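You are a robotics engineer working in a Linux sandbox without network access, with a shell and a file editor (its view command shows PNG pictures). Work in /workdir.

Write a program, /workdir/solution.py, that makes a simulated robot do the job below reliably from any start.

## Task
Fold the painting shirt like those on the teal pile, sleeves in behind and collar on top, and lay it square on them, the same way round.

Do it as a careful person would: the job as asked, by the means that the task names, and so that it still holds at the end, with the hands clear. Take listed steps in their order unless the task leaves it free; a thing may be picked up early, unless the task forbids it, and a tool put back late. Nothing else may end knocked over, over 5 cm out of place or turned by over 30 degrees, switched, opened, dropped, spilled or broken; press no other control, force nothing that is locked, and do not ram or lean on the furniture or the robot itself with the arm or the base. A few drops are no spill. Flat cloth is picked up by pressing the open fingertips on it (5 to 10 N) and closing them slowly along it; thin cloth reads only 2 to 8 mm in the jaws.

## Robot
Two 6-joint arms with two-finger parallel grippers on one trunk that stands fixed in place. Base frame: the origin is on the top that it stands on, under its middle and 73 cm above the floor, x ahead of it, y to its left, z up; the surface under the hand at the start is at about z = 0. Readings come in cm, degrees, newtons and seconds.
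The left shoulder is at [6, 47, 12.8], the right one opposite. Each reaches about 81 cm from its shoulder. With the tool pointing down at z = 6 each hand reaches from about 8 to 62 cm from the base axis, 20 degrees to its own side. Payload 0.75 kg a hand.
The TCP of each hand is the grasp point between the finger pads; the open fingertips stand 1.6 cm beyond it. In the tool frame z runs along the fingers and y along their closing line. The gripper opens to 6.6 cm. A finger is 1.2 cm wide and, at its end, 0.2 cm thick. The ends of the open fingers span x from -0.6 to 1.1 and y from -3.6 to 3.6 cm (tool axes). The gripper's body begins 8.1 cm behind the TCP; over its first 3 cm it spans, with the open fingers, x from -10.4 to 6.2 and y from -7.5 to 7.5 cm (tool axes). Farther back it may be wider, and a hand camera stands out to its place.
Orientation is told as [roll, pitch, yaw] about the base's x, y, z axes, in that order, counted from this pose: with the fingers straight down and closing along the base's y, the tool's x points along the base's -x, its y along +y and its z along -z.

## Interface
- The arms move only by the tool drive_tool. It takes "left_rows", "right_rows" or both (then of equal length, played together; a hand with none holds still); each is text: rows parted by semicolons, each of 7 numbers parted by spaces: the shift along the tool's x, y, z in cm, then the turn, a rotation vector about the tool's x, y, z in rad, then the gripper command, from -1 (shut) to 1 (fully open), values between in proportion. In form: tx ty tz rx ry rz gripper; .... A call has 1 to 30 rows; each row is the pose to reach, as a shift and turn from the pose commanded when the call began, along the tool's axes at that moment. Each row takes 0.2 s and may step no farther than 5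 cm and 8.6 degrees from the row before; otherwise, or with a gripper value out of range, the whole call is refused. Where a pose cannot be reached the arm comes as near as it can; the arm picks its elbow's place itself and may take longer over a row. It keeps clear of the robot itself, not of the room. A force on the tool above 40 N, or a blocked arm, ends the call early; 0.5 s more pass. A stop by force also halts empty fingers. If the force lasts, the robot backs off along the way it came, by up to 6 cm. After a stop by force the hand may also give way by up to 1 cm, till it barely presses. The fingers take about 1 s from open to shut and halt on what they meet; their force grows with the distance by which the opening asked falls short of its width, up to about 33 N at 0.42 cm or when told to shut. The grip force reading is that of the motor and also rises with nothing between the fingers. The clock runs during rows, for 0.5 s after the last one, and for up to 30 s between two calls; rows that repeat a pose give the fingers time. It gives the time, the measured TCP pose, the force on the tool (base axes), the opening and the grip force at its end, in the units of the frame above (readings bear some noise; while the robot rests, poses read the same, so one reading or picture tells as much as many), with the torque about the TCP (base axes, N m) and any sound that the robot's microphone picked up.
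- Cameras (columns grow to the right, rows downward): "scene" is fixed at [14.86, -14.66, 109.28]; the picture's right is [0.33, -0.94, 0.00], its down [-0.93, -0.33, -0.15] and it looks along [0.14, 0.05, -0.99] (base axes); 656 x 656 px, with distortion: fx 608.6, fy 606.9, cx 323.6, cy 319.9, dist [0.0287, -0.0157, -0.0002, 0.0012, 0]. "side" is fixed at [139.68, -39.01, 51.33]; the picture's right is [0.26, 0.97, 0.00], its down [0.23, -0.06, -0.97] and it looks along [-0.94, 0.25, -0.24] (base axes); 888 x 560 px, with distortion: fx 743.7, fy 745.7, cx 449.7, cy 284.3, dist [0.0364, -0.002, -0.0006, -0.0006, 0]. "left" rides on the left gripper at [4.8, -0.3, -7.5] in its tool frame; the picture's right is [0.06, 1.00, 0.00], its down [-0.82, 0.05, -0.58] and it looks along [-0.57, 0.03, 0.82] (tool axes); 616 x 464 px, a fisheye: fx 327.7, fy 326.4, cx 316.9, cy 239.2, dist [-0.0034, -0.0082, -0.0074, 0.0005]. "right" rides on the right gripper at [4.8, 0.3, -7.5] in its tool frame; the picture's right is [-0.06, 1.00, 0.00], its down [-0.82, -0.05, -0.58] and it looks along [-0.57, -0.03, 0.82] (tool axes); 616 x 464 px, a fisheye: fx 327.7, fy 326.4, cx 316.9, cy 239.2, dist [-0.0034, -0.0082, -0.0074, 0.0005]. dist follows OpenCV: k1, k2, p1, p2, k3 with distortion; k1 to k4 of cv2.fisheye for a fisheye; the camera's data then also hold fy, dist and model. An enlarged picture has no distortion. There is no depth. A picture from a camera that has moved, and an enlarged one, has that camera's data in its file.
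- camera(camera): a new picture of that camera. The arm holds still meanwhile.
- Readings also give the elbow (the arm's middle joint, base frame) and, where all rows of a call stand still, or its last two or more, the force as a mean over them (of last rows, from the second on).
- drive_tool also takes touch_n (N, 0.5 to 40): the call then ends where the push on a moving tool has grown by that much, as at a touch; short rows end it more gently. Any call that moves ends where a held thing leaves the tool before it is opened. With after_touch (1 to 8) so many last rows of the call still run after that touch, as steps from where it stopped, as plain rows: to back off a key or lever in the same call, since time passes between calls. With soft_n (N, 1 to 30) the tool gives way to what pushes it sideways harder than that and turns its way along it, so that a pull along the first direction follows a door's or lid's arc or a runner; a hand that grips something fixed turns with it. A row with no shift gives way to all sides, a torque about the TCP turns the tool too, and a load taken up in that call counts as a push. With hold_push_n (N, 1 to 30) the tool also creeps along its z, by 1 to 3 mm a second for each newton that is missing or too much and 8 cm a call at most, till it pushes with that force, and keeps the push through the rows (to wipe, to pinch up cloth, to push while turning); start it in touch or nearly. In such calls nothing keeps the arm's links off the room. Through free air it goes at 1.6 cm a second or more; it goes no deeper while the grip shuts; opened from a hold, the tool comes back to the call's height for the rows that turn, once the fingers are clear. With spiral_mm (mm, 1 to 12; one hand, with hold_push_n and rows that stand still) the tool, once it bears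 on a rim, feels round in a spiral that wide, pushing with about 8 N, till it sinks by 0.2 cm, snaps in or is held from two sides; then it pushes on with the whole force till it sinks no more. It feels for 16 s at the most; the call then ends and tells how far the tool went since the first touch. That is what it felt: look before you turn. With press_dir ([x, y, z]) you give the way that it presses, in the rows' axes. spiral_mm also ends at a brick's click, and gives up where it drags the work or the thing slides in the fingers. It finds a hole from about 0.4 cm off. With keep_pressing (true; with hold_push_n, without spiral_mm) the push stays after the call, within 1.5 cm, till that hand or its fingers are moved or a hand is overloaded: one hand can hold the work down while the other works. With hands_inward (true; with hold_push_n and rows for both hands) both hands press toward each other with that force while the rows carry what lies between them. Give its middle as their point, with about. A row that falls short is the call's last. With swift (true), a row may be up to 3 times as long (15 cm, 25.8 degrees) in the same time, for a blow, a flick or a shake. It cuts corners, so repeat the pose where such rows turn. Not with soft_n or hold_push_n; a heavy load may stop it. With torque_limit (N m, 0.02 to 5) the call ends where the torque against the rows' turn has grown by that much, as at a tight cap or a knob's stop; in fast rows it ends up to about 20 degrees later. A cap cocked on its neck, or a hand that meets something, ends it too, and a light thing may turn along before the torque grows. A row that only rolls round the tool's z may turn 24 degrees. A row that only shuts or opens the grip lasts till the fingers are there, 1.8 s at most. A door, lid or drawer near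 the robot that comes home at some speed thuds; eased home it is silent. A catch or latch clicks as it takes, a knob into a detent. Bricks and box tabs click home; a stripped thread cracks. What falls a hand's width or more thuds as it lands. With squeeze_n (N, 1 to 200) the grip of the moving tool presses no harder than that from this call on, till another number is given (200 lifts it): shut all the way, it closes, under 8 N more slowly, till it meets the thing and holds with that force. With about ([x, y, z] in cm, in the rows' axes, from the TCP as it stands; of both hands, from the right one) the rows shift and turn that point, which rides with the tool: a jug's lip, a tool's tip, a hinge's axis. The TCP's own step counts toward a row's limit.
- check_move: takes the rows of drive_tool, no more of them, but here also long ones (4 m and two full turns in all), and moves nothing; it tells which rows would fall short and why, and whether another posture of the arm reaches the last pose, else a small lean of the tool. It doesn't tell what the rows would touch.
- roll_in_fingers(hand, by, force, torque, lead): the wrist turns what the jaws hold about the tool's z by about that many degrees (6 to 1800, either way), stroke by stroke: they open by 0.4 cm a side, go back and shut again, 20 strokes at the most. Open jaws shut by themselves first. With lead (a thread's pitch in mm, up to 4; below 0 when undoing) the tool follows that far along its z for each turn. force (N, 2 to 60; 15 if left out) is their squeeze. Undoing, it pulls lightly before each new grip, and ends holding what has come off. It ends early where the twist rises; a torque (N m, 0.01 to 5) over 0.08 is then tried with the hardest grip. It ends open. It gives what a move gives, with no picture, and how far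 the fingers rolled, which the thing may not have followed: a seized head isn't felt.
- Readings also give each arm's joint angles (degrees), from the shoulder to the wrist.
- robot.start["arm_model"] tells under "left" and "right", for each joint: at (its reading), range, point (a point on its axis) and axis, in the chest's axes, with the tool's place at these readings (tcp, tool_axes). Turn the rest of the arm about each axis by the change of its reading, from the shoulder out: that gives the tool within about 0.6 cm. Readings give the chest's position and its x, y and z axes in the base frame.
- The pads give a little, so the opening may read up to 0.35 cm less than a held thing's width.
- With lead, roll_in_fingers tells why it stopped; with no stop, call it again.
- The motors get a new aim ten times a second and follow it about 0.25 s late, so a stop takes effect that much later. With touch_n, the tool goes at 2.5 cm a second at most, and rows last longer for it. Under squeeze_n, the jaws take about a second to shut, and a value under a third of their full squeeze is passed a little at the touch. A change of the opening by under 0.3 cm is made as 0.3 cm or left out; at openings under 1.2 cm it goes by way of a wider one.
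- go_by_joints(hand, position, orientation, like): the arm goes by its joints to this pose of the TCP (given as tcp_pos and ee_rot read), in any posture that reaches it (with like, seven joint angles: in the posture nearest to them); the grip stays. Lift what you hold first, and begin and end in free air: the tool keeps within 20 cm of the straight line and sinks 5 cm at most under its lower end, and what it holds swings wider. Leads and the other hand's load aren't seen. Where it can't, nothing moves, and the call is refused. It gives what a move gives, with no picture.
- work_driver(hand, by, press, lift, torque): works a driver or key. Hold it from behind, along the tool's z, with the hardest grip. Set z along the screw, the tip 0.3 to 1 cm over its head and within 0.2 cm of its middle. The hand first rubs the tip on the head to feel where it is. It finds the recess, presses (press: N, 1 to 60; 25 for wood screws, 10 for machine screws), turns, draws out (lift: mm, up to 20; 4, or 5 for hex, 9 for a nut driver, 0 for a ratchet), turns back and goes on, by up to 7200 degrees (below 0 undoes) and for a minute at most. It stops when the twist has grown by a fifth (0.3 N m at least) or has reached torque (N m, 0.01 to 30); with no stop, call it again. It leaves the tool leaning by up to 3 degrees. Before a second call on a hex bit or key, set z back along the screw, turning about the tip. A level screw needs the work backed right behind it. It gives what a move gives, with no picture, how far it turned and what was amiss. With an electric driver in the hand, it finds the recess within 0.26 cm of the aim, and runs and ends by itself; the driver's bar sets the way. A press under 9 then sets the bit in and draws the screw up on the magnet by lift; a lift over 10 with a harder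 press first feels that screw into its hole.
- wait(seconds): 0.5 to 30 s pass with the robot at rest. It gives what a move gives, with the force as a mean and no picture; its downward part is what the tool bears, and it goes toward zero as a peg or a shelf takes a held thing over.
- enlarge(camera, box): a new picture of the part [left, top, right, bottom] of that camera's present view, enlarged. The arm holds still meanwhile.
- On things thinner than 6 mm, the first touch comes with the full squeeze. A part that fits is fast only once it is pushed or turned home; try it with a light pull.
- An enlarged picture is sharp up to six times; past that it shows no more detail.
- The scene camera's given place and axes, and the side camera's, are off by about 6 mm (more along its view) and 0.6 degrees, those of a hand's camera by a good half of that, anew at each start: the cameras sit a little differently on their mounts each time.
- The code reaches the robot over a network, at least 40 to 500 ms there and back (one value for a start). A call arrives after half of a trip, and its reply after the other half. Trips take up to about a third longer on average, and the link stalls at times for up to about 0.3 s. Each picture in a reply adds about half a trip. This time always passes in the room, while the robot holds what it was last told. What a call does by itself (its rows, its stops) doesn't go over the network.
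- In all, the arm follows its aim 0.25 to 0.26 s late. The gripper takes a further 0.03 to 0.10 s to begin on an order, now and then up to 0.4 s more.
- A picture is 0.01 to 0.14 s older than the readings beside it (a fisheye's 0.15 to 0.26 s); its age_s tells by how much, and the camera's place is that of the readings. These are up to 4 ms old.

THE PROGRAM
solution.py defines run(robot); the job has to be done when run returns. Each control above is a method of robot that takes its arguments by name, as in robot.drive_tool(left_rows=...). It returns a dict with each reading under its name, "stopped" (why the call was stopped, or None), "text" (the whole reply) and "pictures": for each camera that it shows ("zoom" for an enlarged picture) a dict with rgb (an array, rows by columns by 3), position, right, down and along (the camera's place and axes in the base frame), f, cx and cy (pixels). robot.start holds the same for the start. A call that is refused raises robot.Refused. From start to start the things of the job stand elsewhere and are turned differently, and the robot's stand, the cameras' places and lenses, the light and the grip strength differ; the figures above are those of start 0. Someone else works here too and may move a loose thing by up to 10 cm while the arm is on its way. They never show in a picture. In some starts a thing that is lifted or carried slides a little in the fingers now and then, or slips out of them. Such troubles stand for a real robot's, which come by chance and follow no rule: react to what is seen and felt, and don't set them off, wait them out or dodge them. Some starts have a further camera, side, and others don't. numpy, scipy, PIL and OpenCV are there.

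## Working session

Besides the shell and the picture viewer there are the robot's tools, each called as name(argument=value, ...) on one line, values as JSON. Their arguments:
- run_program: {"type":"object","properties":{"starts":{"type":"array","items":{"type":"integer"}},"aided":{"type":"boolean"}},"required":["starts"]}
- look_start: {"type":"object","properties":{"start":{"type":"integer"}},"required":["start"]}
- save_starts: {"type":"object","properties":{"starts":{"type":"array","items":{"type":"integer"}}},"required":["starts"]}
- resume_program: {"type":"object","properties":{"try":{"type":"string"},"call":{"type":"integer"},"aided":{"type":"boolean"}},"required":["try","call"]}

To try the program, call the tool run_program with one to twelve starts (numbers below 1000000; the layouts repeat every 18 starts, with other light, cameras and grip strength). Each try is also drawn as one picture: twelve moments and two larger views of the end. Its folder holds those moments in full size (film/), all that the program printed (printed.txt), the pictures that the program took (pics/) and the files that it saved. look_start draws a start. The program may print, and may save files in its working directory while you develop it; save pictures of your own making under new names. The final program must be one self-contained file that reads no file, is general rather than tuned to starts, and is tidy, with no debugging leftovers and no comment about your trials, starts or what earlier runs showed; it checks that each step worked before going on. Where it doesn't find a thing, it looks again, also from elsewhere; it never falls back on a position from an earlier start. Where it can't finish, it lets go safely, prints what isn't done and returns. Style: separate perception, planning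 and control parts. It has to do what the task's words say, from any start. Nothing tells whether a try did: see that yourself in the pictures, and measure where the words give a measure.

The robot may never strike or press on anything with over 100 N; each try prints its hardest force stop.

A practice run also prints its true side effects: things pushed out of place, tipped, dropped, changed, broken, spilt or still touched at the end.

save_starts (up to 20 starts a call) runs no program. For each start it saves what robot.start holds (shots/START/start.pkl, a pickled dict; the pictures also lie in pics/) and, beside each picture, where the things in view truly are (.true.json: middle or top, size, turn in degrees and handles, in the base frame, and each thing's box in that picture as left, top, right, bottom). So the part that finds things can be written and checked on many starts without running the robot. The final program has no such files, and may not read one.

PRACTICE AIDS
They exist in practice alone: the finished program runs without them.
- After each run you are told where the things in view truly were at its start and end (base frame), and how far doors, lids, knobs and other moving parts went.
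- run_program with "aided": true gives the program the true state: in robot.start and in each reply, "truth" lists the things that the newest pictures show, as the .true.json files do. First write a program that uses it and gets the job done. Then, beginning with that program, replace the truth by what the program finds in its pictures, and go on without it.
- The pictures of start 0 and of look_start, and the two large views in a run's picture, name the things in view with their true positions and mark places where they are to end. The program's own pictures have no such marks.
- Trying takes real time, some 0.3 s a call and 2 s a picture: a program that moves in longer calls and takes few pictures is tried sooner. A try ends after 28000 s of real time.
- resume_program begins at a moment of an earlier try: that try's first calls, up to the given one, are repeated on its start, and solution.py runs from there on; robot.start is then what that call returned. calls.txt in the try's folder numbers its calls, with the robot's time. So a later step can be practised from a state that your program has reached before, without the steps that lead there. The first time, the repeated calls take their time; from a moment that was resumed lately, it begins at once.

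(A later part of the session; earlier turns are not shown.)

```bash
cd /workdir; wc -l dev/s[0-9]_*.py dev/dbg.py; python3 dev/lays.py 064 | head -150
```

```text
    78 dev/s1_head.py
   623 dev/s2_see.py
   385 dev/s3_control.py
   589 dev/s4_plan.py
   478 dev/s5_job.py
   119 dev/dbg.py
  2272 total
064 62 D L(15.5,17) [0.1 0.6 1.2 1.5 0.0] L(17,17) [0.1 0.5 0.3 0.2 0.0] F S F S H T K P R OK END #261 real 2068
064 63 D L(14,17) [1.5 0.8 0.8 0.6 0.0] L(17,17) [0.0 0.7 0.2 0.0 0.0] F S F S H T K P R OK END #238 real 2268
064 64 D D L(12,17) [0.9 0.5 0.5 0.5 0.0] F S F S S H T K P R OK END #250 real 2049
064 65 D L(7.5,17) [5.7 0.8 3.2 3.0 0.0] L(17,15.5) [0.5 1.1 1.4 0.7 0.0] S [0.2 1.1 1.3 0.3 0.0] B [1.9 0.6 1.6 3.4 0.0] L(17,17) [0.1 0.6 0.4 1.1 0.0] L(17,17) [0.1 0.6 0.6 1.4 0.0] L(16.5,17) [0.5 0.6 0.5 2.0 0.0] L(17,17) [0.0 0.7 2.0 2.3 0.0] L(17,17) [0.0 0.8 2.1 0.5 0.0] S [0.1 0.7 1.6 1.3 0.0] L(17,17) [0.1 0.6 1.9 1.1 0.0] L(17,17) [0.3 0.8 2.7 1.0 0.0] L(17,17) [0.4 0.8 2.1 0.2 0.0] S [0.5 0.7 1.3 3.1 0.0] L(17,17) [0.1 0.7 1.6 0.9 0.0] S [0.2 0.7 2.0 2.7 0.0] L(17,17) [0.4 0.8 1.2 2.0 0.0] L(17,17) [0.1 0.9 0.8 1.0 0.0] F S F S H T K P <PRINT EXC KeyboardInterrupt()> END #547 real 3504
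064 66 D L(13.5,17) [0.1 0.7 1.1 0.8 0.0] S [0.1 0.7 1.2 2.1 0.0] L(17,16) [0.2 0.8 0.3 0.2 0.0] F S F S H T K P R OK END #257 real 2069
064 67 D L(16,17) [5.1 0.6 0.4 1.2 0.0] L(17,17) [0.2 0.5 0.3 0.1 0.0] F S F S H T K P R OK END #236 real 1934
064 70 D L(15.5,17) [1.4 0.5 1.6 2.6 0.0] L(17,17) [0.1 0.7 0.3 1.3 0.0] L(17,17) [0.1 0.6 0.3 0.3 0.0] F S F S H T K P R OK END #270 real 2568
064 73 D L(15.5,17) [0.1 0.7 0.8 1.9 0.0] L(17,17) [0.0 0.6 0.3 0.0 0.0] F S F S H T K P R OK END #227 real 2100
064 74 D L(7.5,17) [10.7 1.1 1.3 0.6 0.0] S [6.0 0.7 0.9 0.3 0.0] L(17,17) [0.4 0.7 1.3 1.0 0.0] L(17,17) [0.0 0.8 0.3 0.0 0.0] F S F S H T K P R OK END #274 real 2447
064 76 D L(7.5,17) [10.3 0.9 1.9 2.1 0.0] S [1.9 0.7 0.8 1.7 0.0] L(17,17) [0.1 0.6 0.3 0.0 0.0] F S F S H T K P R OK END #235 real 2060
064 77 D L(13,17) [0.5 0.7 1.1 1.6 0.0] L(17,17) [0.0 0.5 0.3 0.4 0.0] F S F S H T K P R OK END #231 real 2079
064 78 D L(13,17) [4.0 0.7 0.3 1.3 0.0] L(17,17) [1.2 0.7 0.4 0.1 0.0] L(17,16.5) [0.1 0.7 0.2 0.2 0.0] F S F <the first side isn't folded well (askew)> X [11.0 1.0 1.7 1.6 0.0] <the left hand can't reach [ 9.8 -1.4  0. ]> X [11.5 1.0 1.6 1.6 0.0] <the left hand can't reach [ 9.7 -1.2  0. ]> X [11.4 1.0 1.6 1.6 0.0] M [15.9 1.5 2.0 3.3 0.0] L(10.5,11.5) [16.4 1.2 2.6 4.0 0.0] U <the left hand can't reach [ 8.1 -0.4  0. ]> X [15.5 1.1 2.9 3.9 0.0] U L(15.5,9.5) L(15,9.5) [11.0 1.0 2.8 2.1 0.5] S [7.1 0.8 1.8 0.3 0.2] L(14.5,17) [7.4 0.8 2.2 0.2 0.3] S [7.0 0.4 1.7 0.2 0.6] L(15.5,17) [10.7 0.8 1.7 0.5 0.3] S [13.2 1.2 1.0 0.5 1.8] L(8,14) [15.8 1.4 4.1 4.7 0.2] L(11.5,12.5) [14.0 1.4 5.2 5.2 0.1] L(13,12) [13.6 1.4 4.7 5.3 0.0] S [11.7 1.4 4.9 6.1 0.8] B [13.5 1.2 6.0 0.9 0.1] L(17,14) [14.1 1.1 7.3 3.5 0.2] L(15,14.5) [11.5 1.4 4.7 4.4 0.0] S [10.9 1.5 4.8 4.2 1.0] B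 [8.5 1.3 4.0 1.7 0.0] <the right hand can't reach [8.2 8.1 0. ]> X [8.5 1.3 4.1 1.7 0.0] <the right hand can't reach [8.2 8.1 0. ]> X [9.7 1.0 3.8 1.6 0.0] M [5.9 0.9 1.1 2.5 0.0] <the left hand can't reach [55.1 -5.4  0. ]> X [6.7 0.9 0.9 2.5 0.0] <the left hand can't reach [55.1 -4.6  0. ]> X [6.7 0.9 1.0 2.4 0.0] M <PRINT EXC KeyboardInterrupt()> END #578 real 3501
```

```bash
cd /workdir; cat dev/s5_job.py
```

```text
# ---------------------------------------------------------------------------
# Control: looking
# ---------------------------------------------------------------------------

class Eyes:
    """Takes top views with the scene camera, and with the hands' cameras where that one doesn't see."""

    SEARCH = ((30.0, -20.0), (32.0, 45.0), (30.0, 15.0), (12.0, -15.0), (12.0, 18.0))

    def __init__(self, robot, arms):
        self.robot, self.arms = robot, arms
        self.error = np.zeros(6)

    def picture(self, camera):
        return self.robot.camera(camera=camera)["pictures"][camera]

    def calibrate(self):
        self.arms.park()
        self.error = mounting_error(self.picture("scene"))

    def glance(self, z):
        return TopView.of(adjusted(self.picture("scene"), self.error), z)

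    def from_above(self, z):
        self.arms.park()
        return self.glance(z)

    def from_hand(self, view, target, z):
        """The view with its gaps around the target filled in by the nearer hand's camera."""
        hand = "left" if target[1] > 8.0 else "right"
        pose = viewing_pose(hand, target)
        if pose is None:
            return view
        self.arms.go(hand, pose)
        self.arms.set_jaws([hand], FULL_OPENING)
        camera = self.picture(hand)
        self.arms.park()
        return view.filled_in(TopView.of(matched(camera, view, z), z))

    def shirt(self, pile, z=0.5):
        """A view that shows the whole shirt, and its mask."""
        view, search = self.from_above(z), iter(self.SEARCH)
        for _ in range(2):
            while view.shirt(pile) is None:
                target = next(search, None)
                if target is None:
                    raise Setback("the shirt is nowhere to be seen")
                view = self.from_hand(view, target, z)
            gap = view.cut_off(view.shirt(pile))
            if len(gap) < 12:
                break
            view = self.from_hand(view, gap.mean(axis=0), z)
        return view, view.shirt(pile)

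    def aim_at(self, poses, mask, z):
        """Lets the cameras of the hands, which are close over the poses, tell where the cloth's edge is."""
        for hand, pose in poses.items():
            self.arms.register(hand, edge_shift(self.picture(hand), mask, pose.tip[:2], z))

    def whole_stack(self):
        """A view of the pile with the shirt on it, and the mask of the ground that they cover."""
        view, mask = self.shirt(None, STACK_TOP)
        return view, footprint(mask, np.asarray(self.robot.start["pictures"]["scene"]["position"]), STACK_TOP)

    def stack(self, near=None, z=PILE_TOP):
        """The place of the topmost folded shirt, or None."""
        view = self.from_above(z)
        for target in ([] if near is None else [near.origin]) + [self.SEARCH[1], self.SEARCH[2], None]:
            place = find_stack(view, near)
            if target is None or (place is not None and whole_flower(view, place)):
                return place
            view = self.from_hand(view, target if place is None else place.origin, z)


# ---------------------------------------------------------------------------
# The job
# ---------------------------------------------------------------------------

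class Bench:
    """The arms, the eyes and what is known of the things, with the steps that all stages of the job share."""

    TIME_TO_TRY = 1500.0

    def __init__(self, robot):
        self.arms = Arms(robot)
        self.eyes = Eyes(robot, self.arms)
        self.deadline = self.arms.reading["time"] + self.TIME_TO_TRY
        self.pile = None
        self.laid = False
        self.patience = 1.0

    def get_ready(self):
        self.eyes.calibrate()
        self.pile = self.eyes.stack()
        if self.pile is None:
            raise Setback("the pile is nowhere to be seen")

    def has_time(self):
        return self.arms.reading["time"] < self.deadline

    def check(self, faults, what):
        name = max(faults, key=faults.get)
        if faults[name] > self.patience:
            raise Setback(f"{what} ({name})")

    def look(self, z=0.5):
        """A view and the shirt's mask in it; the pile is sought anew if it isn't where it was."""
        view, mask = self.eyes.shirt(self.pile, z)
        if pile_moved(view, self.pile):
            self.pile = self.eyes.stack(self.pile) or self.pile
            view, mask = self.eyes.shirt(self.pile, z)
        return view, mask

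    def packet(self):
        """The folded shirt on the table and its mask, provided that it is neat."""
        view, mask = self.look(1.5)
        packet = fit_packet(view, mask)
        if packet is None:
            raise Setback("the flower isn't on top")
        self.check(packet.faults, "the folded shirt isn't neat")
        return packet, mask

    def pinch(self, pinches, mask, z=0.3, least=0.15):
        """Takes hold, after a close look at the mask's edge if there is a mask."""
        poses = {hand: pinch.pose for hand, pinch in pinches.items()}
        self.arms.hover(poses, self.arms.LOOK_HEIGHT)
        if mask is not None:
            self.eyes.aim_at(poses, mask, z)
        return self.arms.pinch(pinches, least)

    def drag(self, plan, mask):
        hand, pinch, path = plan
        self.laid = False
        self.pinch({hand: pinch}, mask)
        self.arms.follow({hand: path})
        self.arms.release({hand: unit(path[-1].tip[:2] - path[-2].tip[:2])}, opening=4.0, rise=10.0)

    def tow(self, packet, mask, course):
        path, out = tow_path(packet, self.pinch({"right": tow_pinch(packet)}, mask, 1.5, 0.25)["right"], course)
        self.laid = False
        self.arms.arrive({"right": path}, step=2.5)
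        self.arms.release_edge(["right"], out)

    def retried(self, step, *arguments):
        """Does the step, anew if the cloth doesn't stay in the jaws."""
        for _ in range(3):
            try:
                return step(*arguments)
            except Missed as miss:
                print(f"Once more: {miss}")
                self.let_go()
        raise Setback("the jaws don't hold the cloth")

    def let_go(self):
        """Sets down whatever is held and lifts the open hands."""
        for step in (self.set_down, self.lift_off):
            try:
                step()
            except Setback as setback:
                print(f"While letting go: {setback}")

    def set_down(self):
        """Lowers cloth that hangs from the hands, drawing it out on the table."""
        held = [hand for hand in HANDS if self.arms.holds(hand) and self.arms.pose(hand).tip[2] > 14.0]
        if len(held) == 1:
            self.lift_off([OTHER[held[0]]])
            self.arms.park([OTHER[held[0]]])
        if held:
            self.arms.follow(setting_down_paths({hand: self.arms.pose(hand) for hand in held}))

    def lift_off(self, hands=HANDS):
        self.arms.set_jaws(hands, 4.0, 2)
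        low = [hand for hand in hands if self.arms.aim[hand].tip[2] < 13.0]
        if low:
            self.arms.move({hand: self.arms.aim[hand].shifted([0, 0, 9.0]) for hand in low}, step=2.5)


class Spreader:
    """Gets the shirt to lie open and face down, with its collar toward the robot."""

    MIDDLE = np.array([30.0, -3.0])

    def __init__(self, bench):
        self.bench, self.arms = bench, bench.arms
        self.tried = set()
        self.searches = 0
        self.collar = None

    def run(self):
        """Returns the open shirt's place."""
        setbacks = 0
        while self.bench.has_time():
            sprawl, self.collar = survey(*self.bench.look(), self.bench.laid, self.collar), None
            if sprawl.lengthwise and not sprawl.face_up and max(sprawl.faults.values()) < self.bench.patience:
                return sprawl.spread.place
            try:
                (self.reposition if setbacks % 3 == 2 else self.improve)(sprawl)
                setbacks = 0
            except Setback as setback:
                print(f"Spreading anew: {setback}")
                self.bench.let_go()
                setbacks += 1
        raise Setback("the shirt doesn't lie open")

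    def improve(self, sprawl):
        if sprawl.neckline is None:
            self.seek_collar(sprawl.mask)
        elif sprawl.packet is not None and abs(wrapped(sprawl.packet.place.heading - UNTOWED.heading)) > 55.0:
            self.bench.tow(sprawl.packet, sprawl.mask, course_back(sprawl.packet.place))
        elif sprawl.lengthwise and sprawl.face_up:
            self.turn_round(sprawl)
        elif not (sprawl.lengthwise and self.smooth(sprawl)):
            self.lay_out(*shoulder_pinches(sprawl.neckline, sprawl.reaches), sprawl.mask)
            self.bench.laid = True

    def seek_collar(self, mask):
        """Drags the heap by a tip, or every third time shakes it out by two, to bring out the shoulders."""
        rounds, turn = divmod(self.searches, 3)
        self.searches += 1
        if turn < 2:
            self.bench.drag(draw_apart_plan(mask, rounds % 3), mask)
        else:
            self.lay_out(*tip_pinches(mask, rounds % 3), mask)

    def reposition(self, sprawl):
        """Takes the shirt to where the hands get a better hold of it."""
        if sprawl.lengthwise:
            self.arms.slide(slide_paths(sprawl.spread, Place(np.array([10.5, 0.0]), 0.0), ()))
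        else:
            self.bench.drag(shift_plan(sprawl.mask, self.MIDDLE - GRID[sprawl.mask].mean(axis=0)), sprawl.mask)

    def smooth(self, sprawl):
        """Tries the next remedy for what lies on or under the body; returns whether there was one to try."""
        remedy = next((remedy for remedy in remedies(sprawl) if remedy not in self.tried), None)
        self.tried.add(remedy)
        if remedy == "brush":
            self.arms.stroke(brush_paths(sprawl.spread.place))
        elif remedy == "collar":
            self.arms.slide(trailing_paths(sprawl.spread.place))
        elif remedy is not None:
            self.arms.slide(slide_paths(sprawl.spread, Place(np.array([7.0, -9.0 * SIDE[remedy]]), 0.0), ()))
        return remedy is not None

    def lift(self, pinches, holds, mask):
        """Hangs the shirt from both hands; returns the line along which there is room to lay it."""
        grips = self.bench.pinch(pinches, mask, least=0.205)
        self.bench.laid, self.tried = False, set()
        middle = laying_line(self.bench.pile)
        self.arms.follow({hand: [hand_pose(hand, at_height(grips[hand].tip, 8.0), grips[hand].yaw, grips[hand].lean)]
                          + path for hand, path in lay_paths(holds, middle, LIFT).items()})
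        self.arms.check_grips(HANDS)
        return middle

    def lay_out(self, pinches, holds, mask):
        middle = self.lift(pinches, holds, mask)
        self.arms.follow(lay_paths(holds, middle, SWING + LANDING), step=3.0)
        self.arms.release({hand: [-3.0, 2.4 * SIDE[hand]] for hand in HANDS}, opening=2.6)

    def turn_round(self, sprawl):
        pinches, holds = shoulder_pinches(sprawl.neckline, sprawl.reaches)
        self.lift(pinches, holds, sprawl.mask)
        self.arms.follow(half_turn_paths(holds), step=3.0)
        self.arms.release({hand: [0.0, -2.0] for hand in HANDS}, opening=2.6)
        self.collar = TURNED_COLLAR


class Folder:
    """Folds the open shirt: one side in, the other side in, and the collar over to the hem."""

    def __init__(self, bench):
        self.bench, self.arms = bench, bench.arms

    def run(self, place):
        place = self.bench.retried(self.fold_side, place, "left", ())
        place = self.bench.retried(self.fold_side, place, "right", (1,))
        self.bench.retried(self.fold_in_half, place)

    def locate(self, heading, folded):
        spread = fit_shirt(*self.bench.look(), (heading - 12.0, heading + 12.0), folded)
        for side in folded:
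            self.bench.check(side_fold_faults(spread, side), "the first side isn't folded well")
        return spread

    def held_place(self, goal, folded):
        """Where the shirt has got to in a pull; it trails the hands by the slack that its sleeve had."""
        view = self.bench.eyes.glance(0.5)
        mask = view.cloth & polygon_mask(goal.points([(-5.0, -30.0), (-5.0, 30.0), (50.0, 22.0), (50.0, -22.0)]))
        place = fit_shirt(view, mask & (outside(self.bench.pile, PILE_HALF, GRID) > 2.2), (goal.heading,), folded).place
        return place if np.all(np.less(place.differs(goal), (7.0, 12.0))) else goal

    def fold_side(self, place, own, folded):
        """Folds the own hand's side in, given which sides are folded already; returns the shirt's new place."""
        spread, start, goal = self.locate(place.heading, folded), working_place(own, 9.0), folding_place(own)
        for _ in range(2):
            if max(np.linalg.norm(spread.place.point(ahead) - start.point(ahead)) for ahead in (0.0, HEM_GRIP)) > 3.0:
                self.arms.slide(slide_paths(spread, start, folded))
                spread = self.locate(start.heading, folded)
        grips = self.bench.pinch(side_pinches(spread, own), spread.mask, 0.5)
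        paths = pull_paths(spread.place, goal, grips)
        self.arms.carry(paths, step=2.0)
        place = self.held_place(goal, folded)
        self.arms.carry(side_fold_paths(place, own, {hand: path[-1] for hand, path in paths.items()}), step=2.5)
        self.arms.release({own: [0.0, -2.0 * SIDE[own]] @ place.axes,
                           OTHER[own]: [0.0, -HEM_STROKE * SIDE[own]] @ place.axes})
        return place

    def fold_in_half(self, place):
        strip = fit_strip(Spread(place, self.bench.look()[1]))
        self.bench.check(strip_faults(strip), "the sides aren't folded well")
        grips = self.bench.pinch(collar_pinches(strip), strip.mask, least=0.28)
        self.arms.carry(raising_paths(grips), step=2.5)
        raised = Spread(strip.place, self.bench.eyes.glance(0.5).cloth & grown(strip.mask, 2.0))
        drawn_back = np.clip(max(strip.length(), HEM[0] - 0.6) - raised.length(), 0.0, 0.7 * COLLAR_RAISE)
        self.arms.carry(half_fold_paths(strip, grips, drawn_back), step=2.5)
        self.arms.release({hand: 3.0 * direction(strip.place.heading + 0.7 * COLLAR_SLANT * SIDE[hand]) for hand in HANDS})


class Stacker:
    """Gets the folded shirt onto the pile, which only one hand reaches where it stands.

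    The shirt would come apart if it hung from the hands. So it is turned round on the table, the pile is slid up
    to it, both hands draw it onto the pile, and the pile is slid back to its place.
    """

    def __init__(self, bench):
        self.bench, self.arms, self.eyes = bench, bench.arms, bench.eyes
        self.home = None
        self.on_pile = None
        self.askew = {}

    def run(self):
        packet, mask = self.turn_packet()
        self.dock_pile(packet, mask)
        self.lay_on_pile()

    def undo(self):
        """Takes the shirt off the pile and slides the pile back, as far as these have been moved."""
        if self.on_pile is not None:
            self.bench.retried(self.bench.drag, pull_off_plan(self.on_pile, self.bench.pile), None)
            self.on_pile = None
        self.return_pile()

    def turn_packet(self):
        for _ in range(4):
            packet, mask = self.bench.packet()
            if towed(packet):
                return packet, mask
            try:
                self.bench.tow(packet, mask, course_to_dock(packet.place))
            except Setback as setback:
                print(f"Turning anew: {setback}")
                self.bench.let_go()
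        raise Setback("the folded shirt can't be turned round")

    def push(self, push, run_up, find):
        """Makes the push or its first part; how the pile settles on the fingers tells how these truly stand."""
        push = push.first_part(32.0 if push.pusher()[0] in self.askew else 20.0)
        hand, aim = push.pusher()[0], push.place()
        askew = self.askew.get(hand, 0.0)
        self.arms.sweep(hand, push.path(run_up, askew))
        self.bench.pile = find(aim) or aim
        if np.all(np.less(self.bench.pile.differs(aim), (5.0, 12.0))):
            self.askew[hand] = np.clip(askew + 0.85 * wrapped(self.bench.pile.heading - aim.heading), -8.0, 8.0)

    def slide_pile(self, goals, arrived, find, obstacles=()):
        """Pushes the pile till it has arrived; find tells where it is, given where it should be."""
        bounds = np.maximum([DOCK_FARTHEST, 42.0], self.home.origin + 1.5)
        run_up = PUSH_RUN_UP
        for _ in range(14):
            if arrived(self.bench.pile):
                return
            pushes = plan_pushes(self.bench.pile, goals, bounds, obstacles)
            if pushes is None:
                raise Setback("there is no way to slide the pile")
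            try:
                self.push(pushes[0], run_up, find)
                run_up = PUSH_RUN_UP
            except Setback as setback:
                print(f"Pushing anew: {setback}")
                self.bench.let_go()
                self.bench.pile = find(pushes[0].place(0.3)) or self.bench.pile
                if isinstance(setback, Perched):
                    run_up = PUSH_RUN_UP + 2.0
                elif self.bench.pile.differs(pushes[0].start)[0] < 1.0:
                    obstacles = np.array([*obstacles, pushes[0].fingers(0.0, run_up + 2.0)[0]])
        raise Setback("the pile doesn't go where it is pushed")

    def dock_pile(self, packet, mask):
        self.bench.pile = self.eyes.stack(self.bench.pile) or self.bench.pile
        self.home = self.home or self.bench.pile
        self.slide_pile(dock_goals(packet), lambda pile: dock_leeway(pile, packet) > 0.0,
                        self.eyes.stack, outline(mask)[::4])

    def climb(self, packet, grips):
        """Takes the fold up and along the pile; toward the end, the flower shows by how much the way is off."""
        goal = pile = self.bench.pile
        flower, to_go = packet.place.local(packet.flower.origin), -pile.local(packet.place.origin)[0]
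        poses = {hand: grip.shifted([0, 0, 1.8]) for hand, grip in grips.items()}
        self.arms.move(poses, step=2.0)
        for short, z, flower_z in (stage for stage in CLIMB if stage[0] < max(to_go, 1.0)):
            poses = climb_poses(packet, grips, goal, short, z)
            self.arms.move(poses, step=2.0)
            if flower_z is not None:
                miss = flower_miss(self.eyes.glance(flower_z), pile.points(flower - [FLOWER_LAG + short, 0.0]))
                goal = Place(goal.origin + miss, goal.heading)
        self.arms.move(self.arms.settle(poses))

    def draw_on(self, packet, mask):
        """Draws the folded shirt onto the pile by the ends of its fold; returns whether it went all the way."""
        pile = self.bench.pile
        try:
            grips = self.bench.pinch(corner_pinches(packet, pile), mask, 1.5, 0.25)
            self.climb(packet, grips)
            self.arms.release_edge(HANDS, direction(pile.heading))
        except Setback as setback:
            print(f"Drawing anew: {setback}")
            if any(map(self.arms.holds, HANDS)):
                self.arms.move({hand: lowered(self.arms.aim[hand], pile) for hand in HANDS}, step=2.0)
            self.bench.let_go()
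            return False
        return True

    def lay_on_pile(self):
        pile = self.bench.pile
        for _ in range(4):
            packet, mask = (self.on_pile, None) if self.on_pile else self.bench.packet()
            arrived = self.draw_on(packet, mask)
            view, mask = self.eyes.whole_stack()
            self.on_pile = followed(packet, view, pile)
            if self.on_pile is None:
                self.on_pile = Packet(pile, PILE_HALF, None, {})
                raise Setback("the shirt has come apart on the pile")
            if outside(pile, PILE_HALF, self.on_pile.place.point(packet.half[0])) > 3.0 and not arrived:
                self.on_pile = None
            if arrived:
                self.bench.check(stack_faults(view, mask, packet), "the shirt doesn't lie neatly on the pile")
                return
        raise Setback("the shirt can't be drawn onto the pile")

    def whole_stack(self, near):
        return stack_place(self.eyes.whole_stack()[1], near.heading)

    def return_pile(self):
        if self.home is not None:
            find = self.whole_stack if self.on_pile else self.eyes.stack
            self.bench.pile = find(self.bench.pile) or self.bench.pile
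            self.slide_pile(goals_near(self.home), lambda place: np.all(np.less(place.differs(self.home), (3.1, 18.0))),
                            find, () if self.on_pile else outline(self.bench.look()[1])[::4])


def fold_and_stack(bench):
    bench.get_ready()
    stacker = Stacker(bench)
    while bench.has_time():
        try:
            stacker.undo()
            Folder(bench).run(Spreader(bench).run())
            stacker.run()
            break
        except Setback as setback:
            print(f"This attempt has failed: {setback}")
            bench.let_go()
            bench.patience = min(bench.patience + 0.05, 1.25)
    else:
        print("Not done: the shirt doesn't lie neatly folded on its pile.")
    stacker.return_pile()
    bench.arms.park()


def run(robot):
    bench = Bench(robot)
    try:
        fold_and_stack(bench)
    except Setback as setback:
        print(f"Not done: {setback}.")
        bench.let_go()
```

```bash
cd /workdir; cat dev/s1_head.py dev/s2_see.py | head -420
```

```text
"""Spread a crumpled shirt, fold it like those on the pile and lay it on them.

Lengths are in cm and angles in degrees, in the base frame, unless said otherwise.
"""
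import re
from dataclasses import dataclass, replace

import cv2
import numpy as np
from scipy import ndimage, optimize
from scipy.spatial.transform import Rotation

HANDS = ("left", "right")
SIDE = {"left": 1.0, "right": -1.0}


class Setback(Exception):
    """A step did not work; the shirt has to be looked at again."""


class Missed(Setback):
    """The jaws shut on nothing."""


class Perched(Setback):
    """The fingertips have come down on something instead of beside it."""


def unit(vector):
    vector = np.asarray(vector, float)
    return vector / max(np.linalg.norm(vector), 1e-9)


def direction(angle):
    return np.array([np.cos(np.radians(angle)), np.sin(np.radians(angle))])


def bearing(vector):
    return np.degrees(np.arctan2(vector[1], vector[0]))


def wrapped(angle, period=360.0):
    return (angle + period / 2) % period - period / 2


def at_height(point, z):
    return np.array([point[0], point[1], z], float)


def turn_matrix(rotation_vector):
    return Rotation.from_rotvec(rotation_vector).as_matrix()


@dataclass(frozen=True)
class Place:
    """Where a flat thing lies: a point on it, and the way from its collar toward its other end."""
    origin: np.ndarray
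    heading: float

    @property
    def axes(self):
        return np.array([direction(self.heading), direction(self.heading + 90.0)])

    def point(self, ahead, left=0.0):
        return self.points([ahead, left])

    def points(self, local):
        return self.origin + np.asarray(local, float) @ self.axes

    def local(self, points):
        return (np.asarray(points, float) - self.origin) @ self.axes.T

    def moved_like(self, before, after):
        """This place after the rigid motion that takes before to after."""
        return Place(after.points(before.local(self.origin)), self.heading + after.heading - before.heading)

    def differs(self, other):
        return np.linalg.norm(self.origin - other.origin), abs(wrapped(self.heading - other.heading))


# ---------------------------------------------------------------------------
# Perception: pictures and top views
# ---------------------------------------------------------------------------

CELL = 0.25
MAST_FOOT = 5.4
CORNER = np.array([-8.0, -50.0])
GRID = CORNER + CELL * np.stack(np.meshgrid(np.arange(296), np.arange(496), indexing="ij"), axis=-1)


def lifted(points, z):
    points = np.asarray(points, float)
    return np.concatenate([points, np.full(points.shape[:-1] + (1,), z)], axis=-1)


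def project(camera, points):
    """The column and row at which each point shows; far outside the picture if it doesn't."""
    offset = np.asarray(points, float) - camera["position"]
    x, y, z = (offset @ np.asarray(camera[axis], float) for axis in ("right", "down", "along"))
    k = camera.get("dist")
    if camera.get("model") == "fisheye":
        radius = np.hypot(x, y) + 1e-9
        angle = np.arctan2(radius, z)
        scale = angle * np.polyval([k[3], k[2], k[1], k[0], 1.0], angle ** 2) / radius
        u, v, shown = x * scale, y * scale, angle < 1.0
    else:
        u, v = x / np.maximum(z, 1.0), y / np.maximum(z, 1.0)
        square = u * u + v * v
        shown = (z > 1.0) & (square < 2.0)
        if k is not None:
            scale = np.polyval([k[4], k[1], k[0], 1.0], square)
            u, v = (u * scale + 2 * k[2] * u * v + k[3] * (square + 2 * u * u),
                    v * scale + 2 * k[3] * u * v + k[2] * (square + 2 * v * v))
    pixels = np.stack([camera["f"] * u + camera["cx"], camera.get("fy", camera["f"]) * v + camera["cy"]], axis=-1)
    return np.where(shown[..., None], pixels, -1e4)


def in_picture(camera, pixels, margin=2.0):
    """Which pixels lie in the picture and, for a hand's camera, beside or between its open fingers."""
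    rows, columns = camera["rgb"].shape[:2]
    shown = np.all((pixels > margin) & (pixels < np.array([columns, rows]) - 1.0 - margin), axis=-1)
    if camera.get("model") == "fisheye":
        aside, below = np.abs(pixels[..., 0] - camera["cx"]), pixels[..., 1] - camera["cy"]
        shown &= (below + margin < np.clip(0.4 * aside - 104.0, -74.0, -15.0)) | (aside + margin < 58.0 + 0.16 * below)
    return shown


def at_pixels(image, pixels):
    return ndimage.map_coordinates(image, [pixels[..., 1], pixels[..., 0]], order=1, mode="nearest")


def adjusted(camera, error):
    """The camera shifted by error[:3] and turned by error[3:] (degrees)."""
    turn = turn_matrix(np.radians(error[3:]))
    return {**camera, "position": np.asarray(camera["position"], float) + error[:3],
            **{axis: turn @ np.asarray(camera[axis], float) for axis in ("right", "down", "along")}}


def colours(camera):
    """How much greener, bluer and brighter than the wooden top each pixel is, as logarithms."""
    logs = np.log(cv2.GaussianBlur(np.asarray(camera["rgb"], np.float32), (0, 0), 0.8) + 2.0)
    pixels = project(camera, lifted(GRID[40:220:2, 20:420:2], 0.0))
    columns, rows = pixels[in_picture(camera, pixels)].astype(int).T
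    table = logs[rows, columns] if len(rows) > 200 else logs.reshape(-1, 3)
    wood = table[(table[:, 0] > table[:, 2] + 0.2) & (table[:, 1] > table[:, 2] + 0.05)]
    logs = logs - np.median(wood if len(wood) > 50 else table, axis=0)
    return logs[..., 1] - logs[..., 0], logs[..., 2] - logs[..., 0], logs.mean(axis=-1)


def disc(radius):
    size = 2 * int(round(radius / CELL)) + 1
    return cv2.getStructuringElement(cv2.MORPH_ELLIPSE, (size, size))


def grown(mask, by):
    """The mask with its edge moved out by so many cm, or in if by is negative."""
    operation = cv2.dilate if by > 0 else cv2.erode
    return operation(mask.astype(np.uint8), disc(abs(by))) > 0


def signed_distance(mask):
    """The distance to the mask's edge in cells, negative inside."""
    return np.where(mask, 0.5 - ndimage.distance_transform_edt(mask), ndimage.distance_transform_edt(~mask) - 0.5)


def sample(field, points):
    cells = (np.asarray(points, float) - CORNER) / CELL
    return ndimage.map_coordinates(np.asarray(field, np.float32), np.moveaxis(cells, -1, 0), order=1, mode="nearest")


def outline(mask, smoothing=0.3):
    """The mask's edge as evenly spaced points, counterclockwise."""
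    contours, _ = cv2.findContours(mask.astype(np.uint8), cv2.RETR_EXTERNAL, cv2.CHAIN_APPROX_NONE)
    points = CORNER + CELL * max(contours, key=len)[:, 0, ::-1]
    points = ndimage.gaussian_filter1d(points, smoothing / CELL, axis=0, mode="wrap")
    following = np.roll(points, -1, axis=0)
    if np.sum(points[:, 0] * following[:, 1] - points[:, 1] * following[:, 0]) < 0:
        points = points[::-1]
    points = np.vstack([points, points[:1]])
    walked = np.concatenate([[0.0], np.cumsum(np.linalg.norm(np.diff(points, axis=0), axis=1))])
    return np.column_stack([np.interp(np.arange(0.0, walked[-1], CELL), walked, points[:, k]) for k in (0, 1)])


@dataclass
class TopView:
    """The table as seen from straight above, true to scale at one height."""
    cloth: np.ndarray
    seen: np.ndarray
    petals: np.ndarray
    shade: np.ndarray

    @classmethod
    def of(cls, camera, z):
        pixels = project(camera, lifted(GRID, z))
        shown = in_picture(camera, pixels)
        green, blue, bright = (at_pixels(channel, pixels) for channel in colours(camera))
        purple = grown(grown(shown & (green < -0.2) & (blue > 0.1) & (bright > -1.6), -0.25), 0.25)
        white = shown & (green < 0.32) & (blue > 0.3) & (bright > -0.1) & grown(purple, 3.5)
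        flower = purple | white
        cloth = (shown & (green > 0.32) & (blue > 0.4)) | flower
        cloth |= grown(grown(cloth, 0.5), -0.5) & grown(flower, 1.0)
        holes, count = ndimage.label(~cloth)
        cloth |= (np.bincount(holes.ravel()) * CELL ** 2 < 12.0)[holes]
        robot = grown(grown(~cloth & (bright < -0.55) & (blue > 0.08), -0.5), 0.75)
        return cls(cloth, shown & (cloth | ~robot), purple.astype(float) - white, bright)

    def filled_in(self, other):
        gaps = ~grown(self.seen, -0.5) & other.seen
        return TopView(*(np.where(gaps, getattr(other, name), getattr(self, name))
                         for name in ("cloth", "seen", "petals", "shade")))

    def shirt(self, pile=None):
        """The largest stretch of cloth that isn't the pile, or None."""
        cloth = self.cloth if pile is None else self.cloth & (outside(pile, PILE_HALF, GRID) > 2.2)
        pieces, count = ndimage.label(grown(grown(cloth, -0.25), 0.25))
        areas = np.bincount(pieces.ravel(), minlength=2)[1:] * CELL ** 2
        return pieces == 1 + np.argmax(areas) if areas.max() > 60.0 else None

    def cut_off(self, mask):
        """The points at which the mask runs out of sight."""
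        return GRID[mask & grown(~self.seen & (np.linalg.norm(GRID, axis=-1) > 9.0), 0.5)]


def matched(camera, view, z):
    """The hand camera turned so that it shows the cloth's edge where the view has it."""
    edge = GRID[view.cloth & ~grown(view.cloth, -0.25) & grown(view.seen, -1.0)]
    points = lifted(edge, z)
    points = points[in_picture(camera, project(camera, points), 12.0)]
    if len(points) < 60:
        return camera
    green, blue, _ = colours(camera)
    distance = signed_distance(ndimage.binary_fill_holes((green > 0.32) & (blue > 0.4)))

    def misfit(error):
        off = at_pixels(distance, project(adjusted(camera, error), points)) / 3.0 + 0.3
        return np.concatenate([np.arcsinh(off) / np.sqrt(1.0 + np.abs(off) / 4.0) * np.sqrt(60.0 / len(points)),
                               error[:3] / 0.4, error[3:] / 2.5])

    guesses = [np.array([0.0, 0.0, 0.0, x, y, 0.0]) for x, y in ((0, 0), (3, 3), (3, -3), (-3, 3), (-3, -3))]
    fits = [optimize.least_squares(misfit, guess, max_nfev=30,
                                   jac=lambda error: optimize.approx_fprime(error, misfit, 0.05))
            for guess in guesses]
    return adjusted(camera, min(fits, key=lambda fit: fit.cost).x)


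def edge_shift(camera, mask, around, z, reach=3.5):
    """By how much the cloth under the fingers, as the hand's camera shows it, lies off the mask."""
    steps = CELL * np.arange(-28, 29)
    near = np.stack(np.meshgrid(steps, steps, indexing="ij"), axis=-1)
    pixels = project(camera, lifted(around + near, z))
    green, blue, bright = (at_pixels(channel, pixels) for channel in colours(camera))
    table = (np.abs(green) < 0.16) & (blue < 0.25) & (bright > -0.8)
    shown = (((green > 0.32) & (blue > 0.4)).astype(float) - table) * in_picture(camera, pixels)
    shown *= np.exp(-np.sum(near ** 2, axis=-1) / 40.0) * CELL ** 2
    steps = CELL * np.arange(-28 - int(reach / CELL), 29 + int(reach / CELL))
    wide = np.stack(np.meshgrid(steps, steps, indexing="ij"), axis=-1)
    known = np.tanh(-CELL * sample(signed_distance(mask), around + wide) / 0.3)
    score = cv2.matchTemplate(known.astype(np.float32), shown.astype(np.float32), cv2.TM_CCORR)
    shifts = -wide[28:-28, 28:-28]
    best = np.argmax(score - 0.3 * np.sum(shifts ** 2, axis=-1))
    return shifts.reshape(-1, 2)[best]


def mounting_error(camera):
    """How the scene camera truly sits, as far as the grey, round foot of the mast at the origin tells."""
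    steps = np.arange(-4.0, 4.01, 0.1)
    middles = np.stack(np.meshgrid(steps, steps), axis=-1).reshape(-1, 1, 2)
    rim, grey = direction(np.arange(-100.0, 101.0, 5.0)).T, np.clip(colours(camera)[1], 0.0, 0.4)
    inner, outer = (project(camera, lifted(middles + (MAST_FOOT + off) * rim, 0.5)) for off in (-0.3, 0.3))
    contrast = np.mean((at_pixels(grey, inner) - at_pixels(grey, outer)) * in_picture(camera, outer), axis=1)
    if contrast.max() < 0.12:
        return np.zeros(6)
    pixel = project(camera, at_height(middles[np.argmax(contrast), 0], 0.5))

    def misfit(error):
        return np.append(project(adjusted(camera, error), [0.0, 0.0, 0.5]) - pixel, error / [0.5, 0.5, 0.8, 0.5, 0.5, 0.5])

    return optimize.least_squares(misfit, np.zeros(6)).x


# ---------------------------------------------------------------------------
# Perception: the pile and the shirt
# ---------------------------------------------------------------------------

PILE_HALF = np.array([11.45, 9.45])
PILE_TOP = 4.2
STACK_TOP = 6.2
PILE_FLOWER = 6.1
FLOWER_MARGIN = 6.2

# Half the outline of the open shirt: down from the collar's tips, and out from its middle line.
HALF_SHIRT = np.array([(1.3, 0.0), (1.2, 2.3), (0.75, 4.3), (0.0, 5.3), (0.7, 5.9), (3.3, 13.9), (5.0, 18.0),
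                       (10.5, 24.7), (18.9, 18.9), (16.8, 15.9), (42.9, 15.5)])
WHOLE_SHIRT = np.vstack([HALF_SHIRT[::-1], HALF_SHIRT[1:] * [1, -1]])
CUFF, HEM = HALF_SHIRT[7], HALF_SHIRT[-1]
FOLD_LINE = 9.2
MOST_TUCKED = 9.5
NEAREST_EDGE = 46.5


def outside(place, half, points):
    """How far points lie outside a rectangle with the given half sizes."""
    return np.linalg.norm(np.maximum(np.abs(place.local(points)) - half, 0.0), axis=-1)


def find_flowers(view):
    """Each flower print as (clearness, place), best first; the heading is only known up to quarter turns."""
    x, y = np.meshgrid(*[CELL * np.arange(-22, 23)] * 2, indexing="ij")
    ring = (np.hypot(x, y) > 1.5) & (np.hypot(x, y) < 4.8)
    wave = ring * np.exp(4j * np.arctan2(y, x)) / ring.sum()
    response = cv2.filter2D(view.petals, -1, wave.real) + 1j * cv2.filter2D(view.petals, -1, wave.imag)
    clearness = np.abs(response)
    flowers = []
    for cell in np.argwhere((clearness > 0.12) & (clearness == ndimage.maximum_filter(clearness, 33))):
        peak = (np.linalg.norm(GRID - GRID[tuple(cell)], axis=-1) < 1.5) * np.maximum(
            clearness - 0.8 * clearness[tuple(cell)], 0.0)
        middle = np.tensordot(peak, GRID, 2) / peak.sum()
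        flowers.append((clearness[tuple(cell)], Place(middle, np.degrees(np.angle(response[tuple(cell)])) / 4)))
    return sorted(flowers, key=lambda flower: -flower[0])


def find_stack(view, near=None):
    """The middle and heading of a folded shirt with its flower up, if given within reach of near; or None."""
    inner = np.array([(x, y) for x in np.linspace(-10, 10, 11) for y in np.linspace(-8, 8, 9)])
    best, best_score = None, 0.85
    for clearness, flower in find_flowers(view):
        for quarter in range(4):
            heading = wrapped(flower.heading + 90.0 * quarter)
            place = Place(flower.origin - PILE_FLOWER * direction(heading), heading)
            if near is not None and (place.differs(near)[0] > 16.0 or place.differs(near)[1] > 45.0):
                continue
            seen = sample(view.seen, place.points(inner))
            score = (sample(view.cloth, place.points(inner)) @ seen) / max(seen.sum(), 30.0) + 0.3 * clearness
            if score > best_score:
                best, best_score = place, score
    return best


def whole_flower(view, place):
    return sample(view.seen, place.points([(PILE_FLOWER + x, y) for x in (-3, 3) for y in (-3, 3)])).min() > 0.5


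def pile_moved(view, pile):
    """Whether the view shows bare table where the pile was, or a stretch of cloth that is neither pile nor shirt."""
    footprint = (outside(pile, PILE_HALF - 3.0, GRID) == 0.0) & view.seen
    shirt = view.shirt(pile)
    stray = view.cloth & (outside(pile, PILE_HALF, GRID) > 3.5) & (True if shirt is None else ~grown(shirt, 1.0))
    return area(footprint & ~view.cloth) > 15.0 or area(grown(stray, -0.5)) > 20.0


def resampled(line, distances):
    walked = np.concatenate([[0.0], np.cumsum(np.linalg.norm(np.diff(line, axis=0), axis=1))])
    return np.column_stack([np.interp(distances, walked, line[:, k]) for k in (0, 1)])


@dataclass
class Neckline:
    """The collar on the cloth's outline; the place's heading points from it into the shirt."""
    place: Place
    misfit: float
    edge: np.ndarray

    def shoulder(self, side, along):
        """The point so far along the edge from the collar's middle, and the way out of the cloth there."""
        root = self.place.points(resampled(HALF_SHIRT, [8.0])[0] * [1, side])
        index = np.argmin(np.linalg.norm(self.edge - root, axis=1)) - int(round(side * (along - 8.0) / CELL))
        before, point, after = (self.edge[(index + step) % len(self.edge)] for step in (-7, 0, 7))
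        return point, direction(bearing(after - before) - 90.0)

    def reach(self, side):
        """The farthest that the outline is still where the open shirt's shoulder is, and runs as that does."""
        for along in np.arange(17.0, 8.0, -0.5):
            point, out = self.shoulder(side, along)
            drop = side * wrapped(bearing(resampled(HALF_SHIRT, [along])[0] * [1, side]) - bearing(self.place.local(point)))
            if drop < 14.0 and abs(wrapped(bearing(out) - self.place.heading - 160.0 * side)) < 33.0:
                return along
        return 8.0


def find_neckline(mask, span=9.5):
    edge = outline(mask)
    steps = np.arange(-int(span / CELL), int(span / CELL) + 1)
    pieces = edge[(np.arange(len(edge))[:, None] + steps) % len(edge)] @ [1.0, 1j]
    best = None
    for stretch in (0.92, 1.0, 1.08):
        for depth in (1.0, 1.6):
            half = HALF_SHIRT[:7].copy()
            half[:3, 0] *= depth
            model = resampled(half * stretch, np.abs(steps) * CELL) * np.column_stack([np.ones(len(steps)), -np.sign(steps)])
            model = ndimage.gaussian_filter1d(model, 0.3 / CELL, axis=0, mode="nearest") @ [1.0, 1j]
            weight = np.where(np.abs(steps) * CELL < 7.0, 1.0, 0.4)
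            weight /= weight.sum()
            centred, middle = model - model @ weight, pieces @ weight
            turn = (pieces - middle[:, None]) @ (weight * np.conj(centred))
            turn /= np.abs(turn)
            misfit = np.sqrt(np.abs(pieces - middle[:, None] - turn[:, None] * centred) ** 2 @ weight)
            k = int(np.argmin(misfit))
            if best is None or misfit[k] < best.misfit:
                origin = middle[k] - turn[k] * (model @ weight)
                best = Neckline(Place(np.array([origin.real, origin.imag]), np.degrees(np.angle(turn[k]))),
                                misfit[k], edge)
    return best


def clean_shoulder(view, neckline, side):
    """How far from the collar's middle the shoulder runs straight, with no fold lying on it."""
    shade = ndimage.gaussian_filter(view.shade, 0.25 / CELL)
    strip = np.array([(-inward, aside) for inward in np.arange(0.9, 3.3, 0.25) for aside in np.arange(-1.0, 1.1, 0.25)])
    _, first = neckline.shoulder(side, 8.5)
    for along in np.arange(8.0, 17.1, 0.5):
        point, out = neckline.shoulder(side, along + 0.5)
        creased = np.ptp(sample(shade, Place(point, bearing(out)).points(strip))) > 0.45
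        if creased or out @ first < np.cos(np.radians(24.0)):
            return along - 0.5
    return 17.0


def outer_tips(mask, way):
    """The points that stick out of the cloth as (point, way out), first those far from its middle and that way."""
    edge, middle = outline(mask, 0.5), GRID[mask].mean(axis=0)
```

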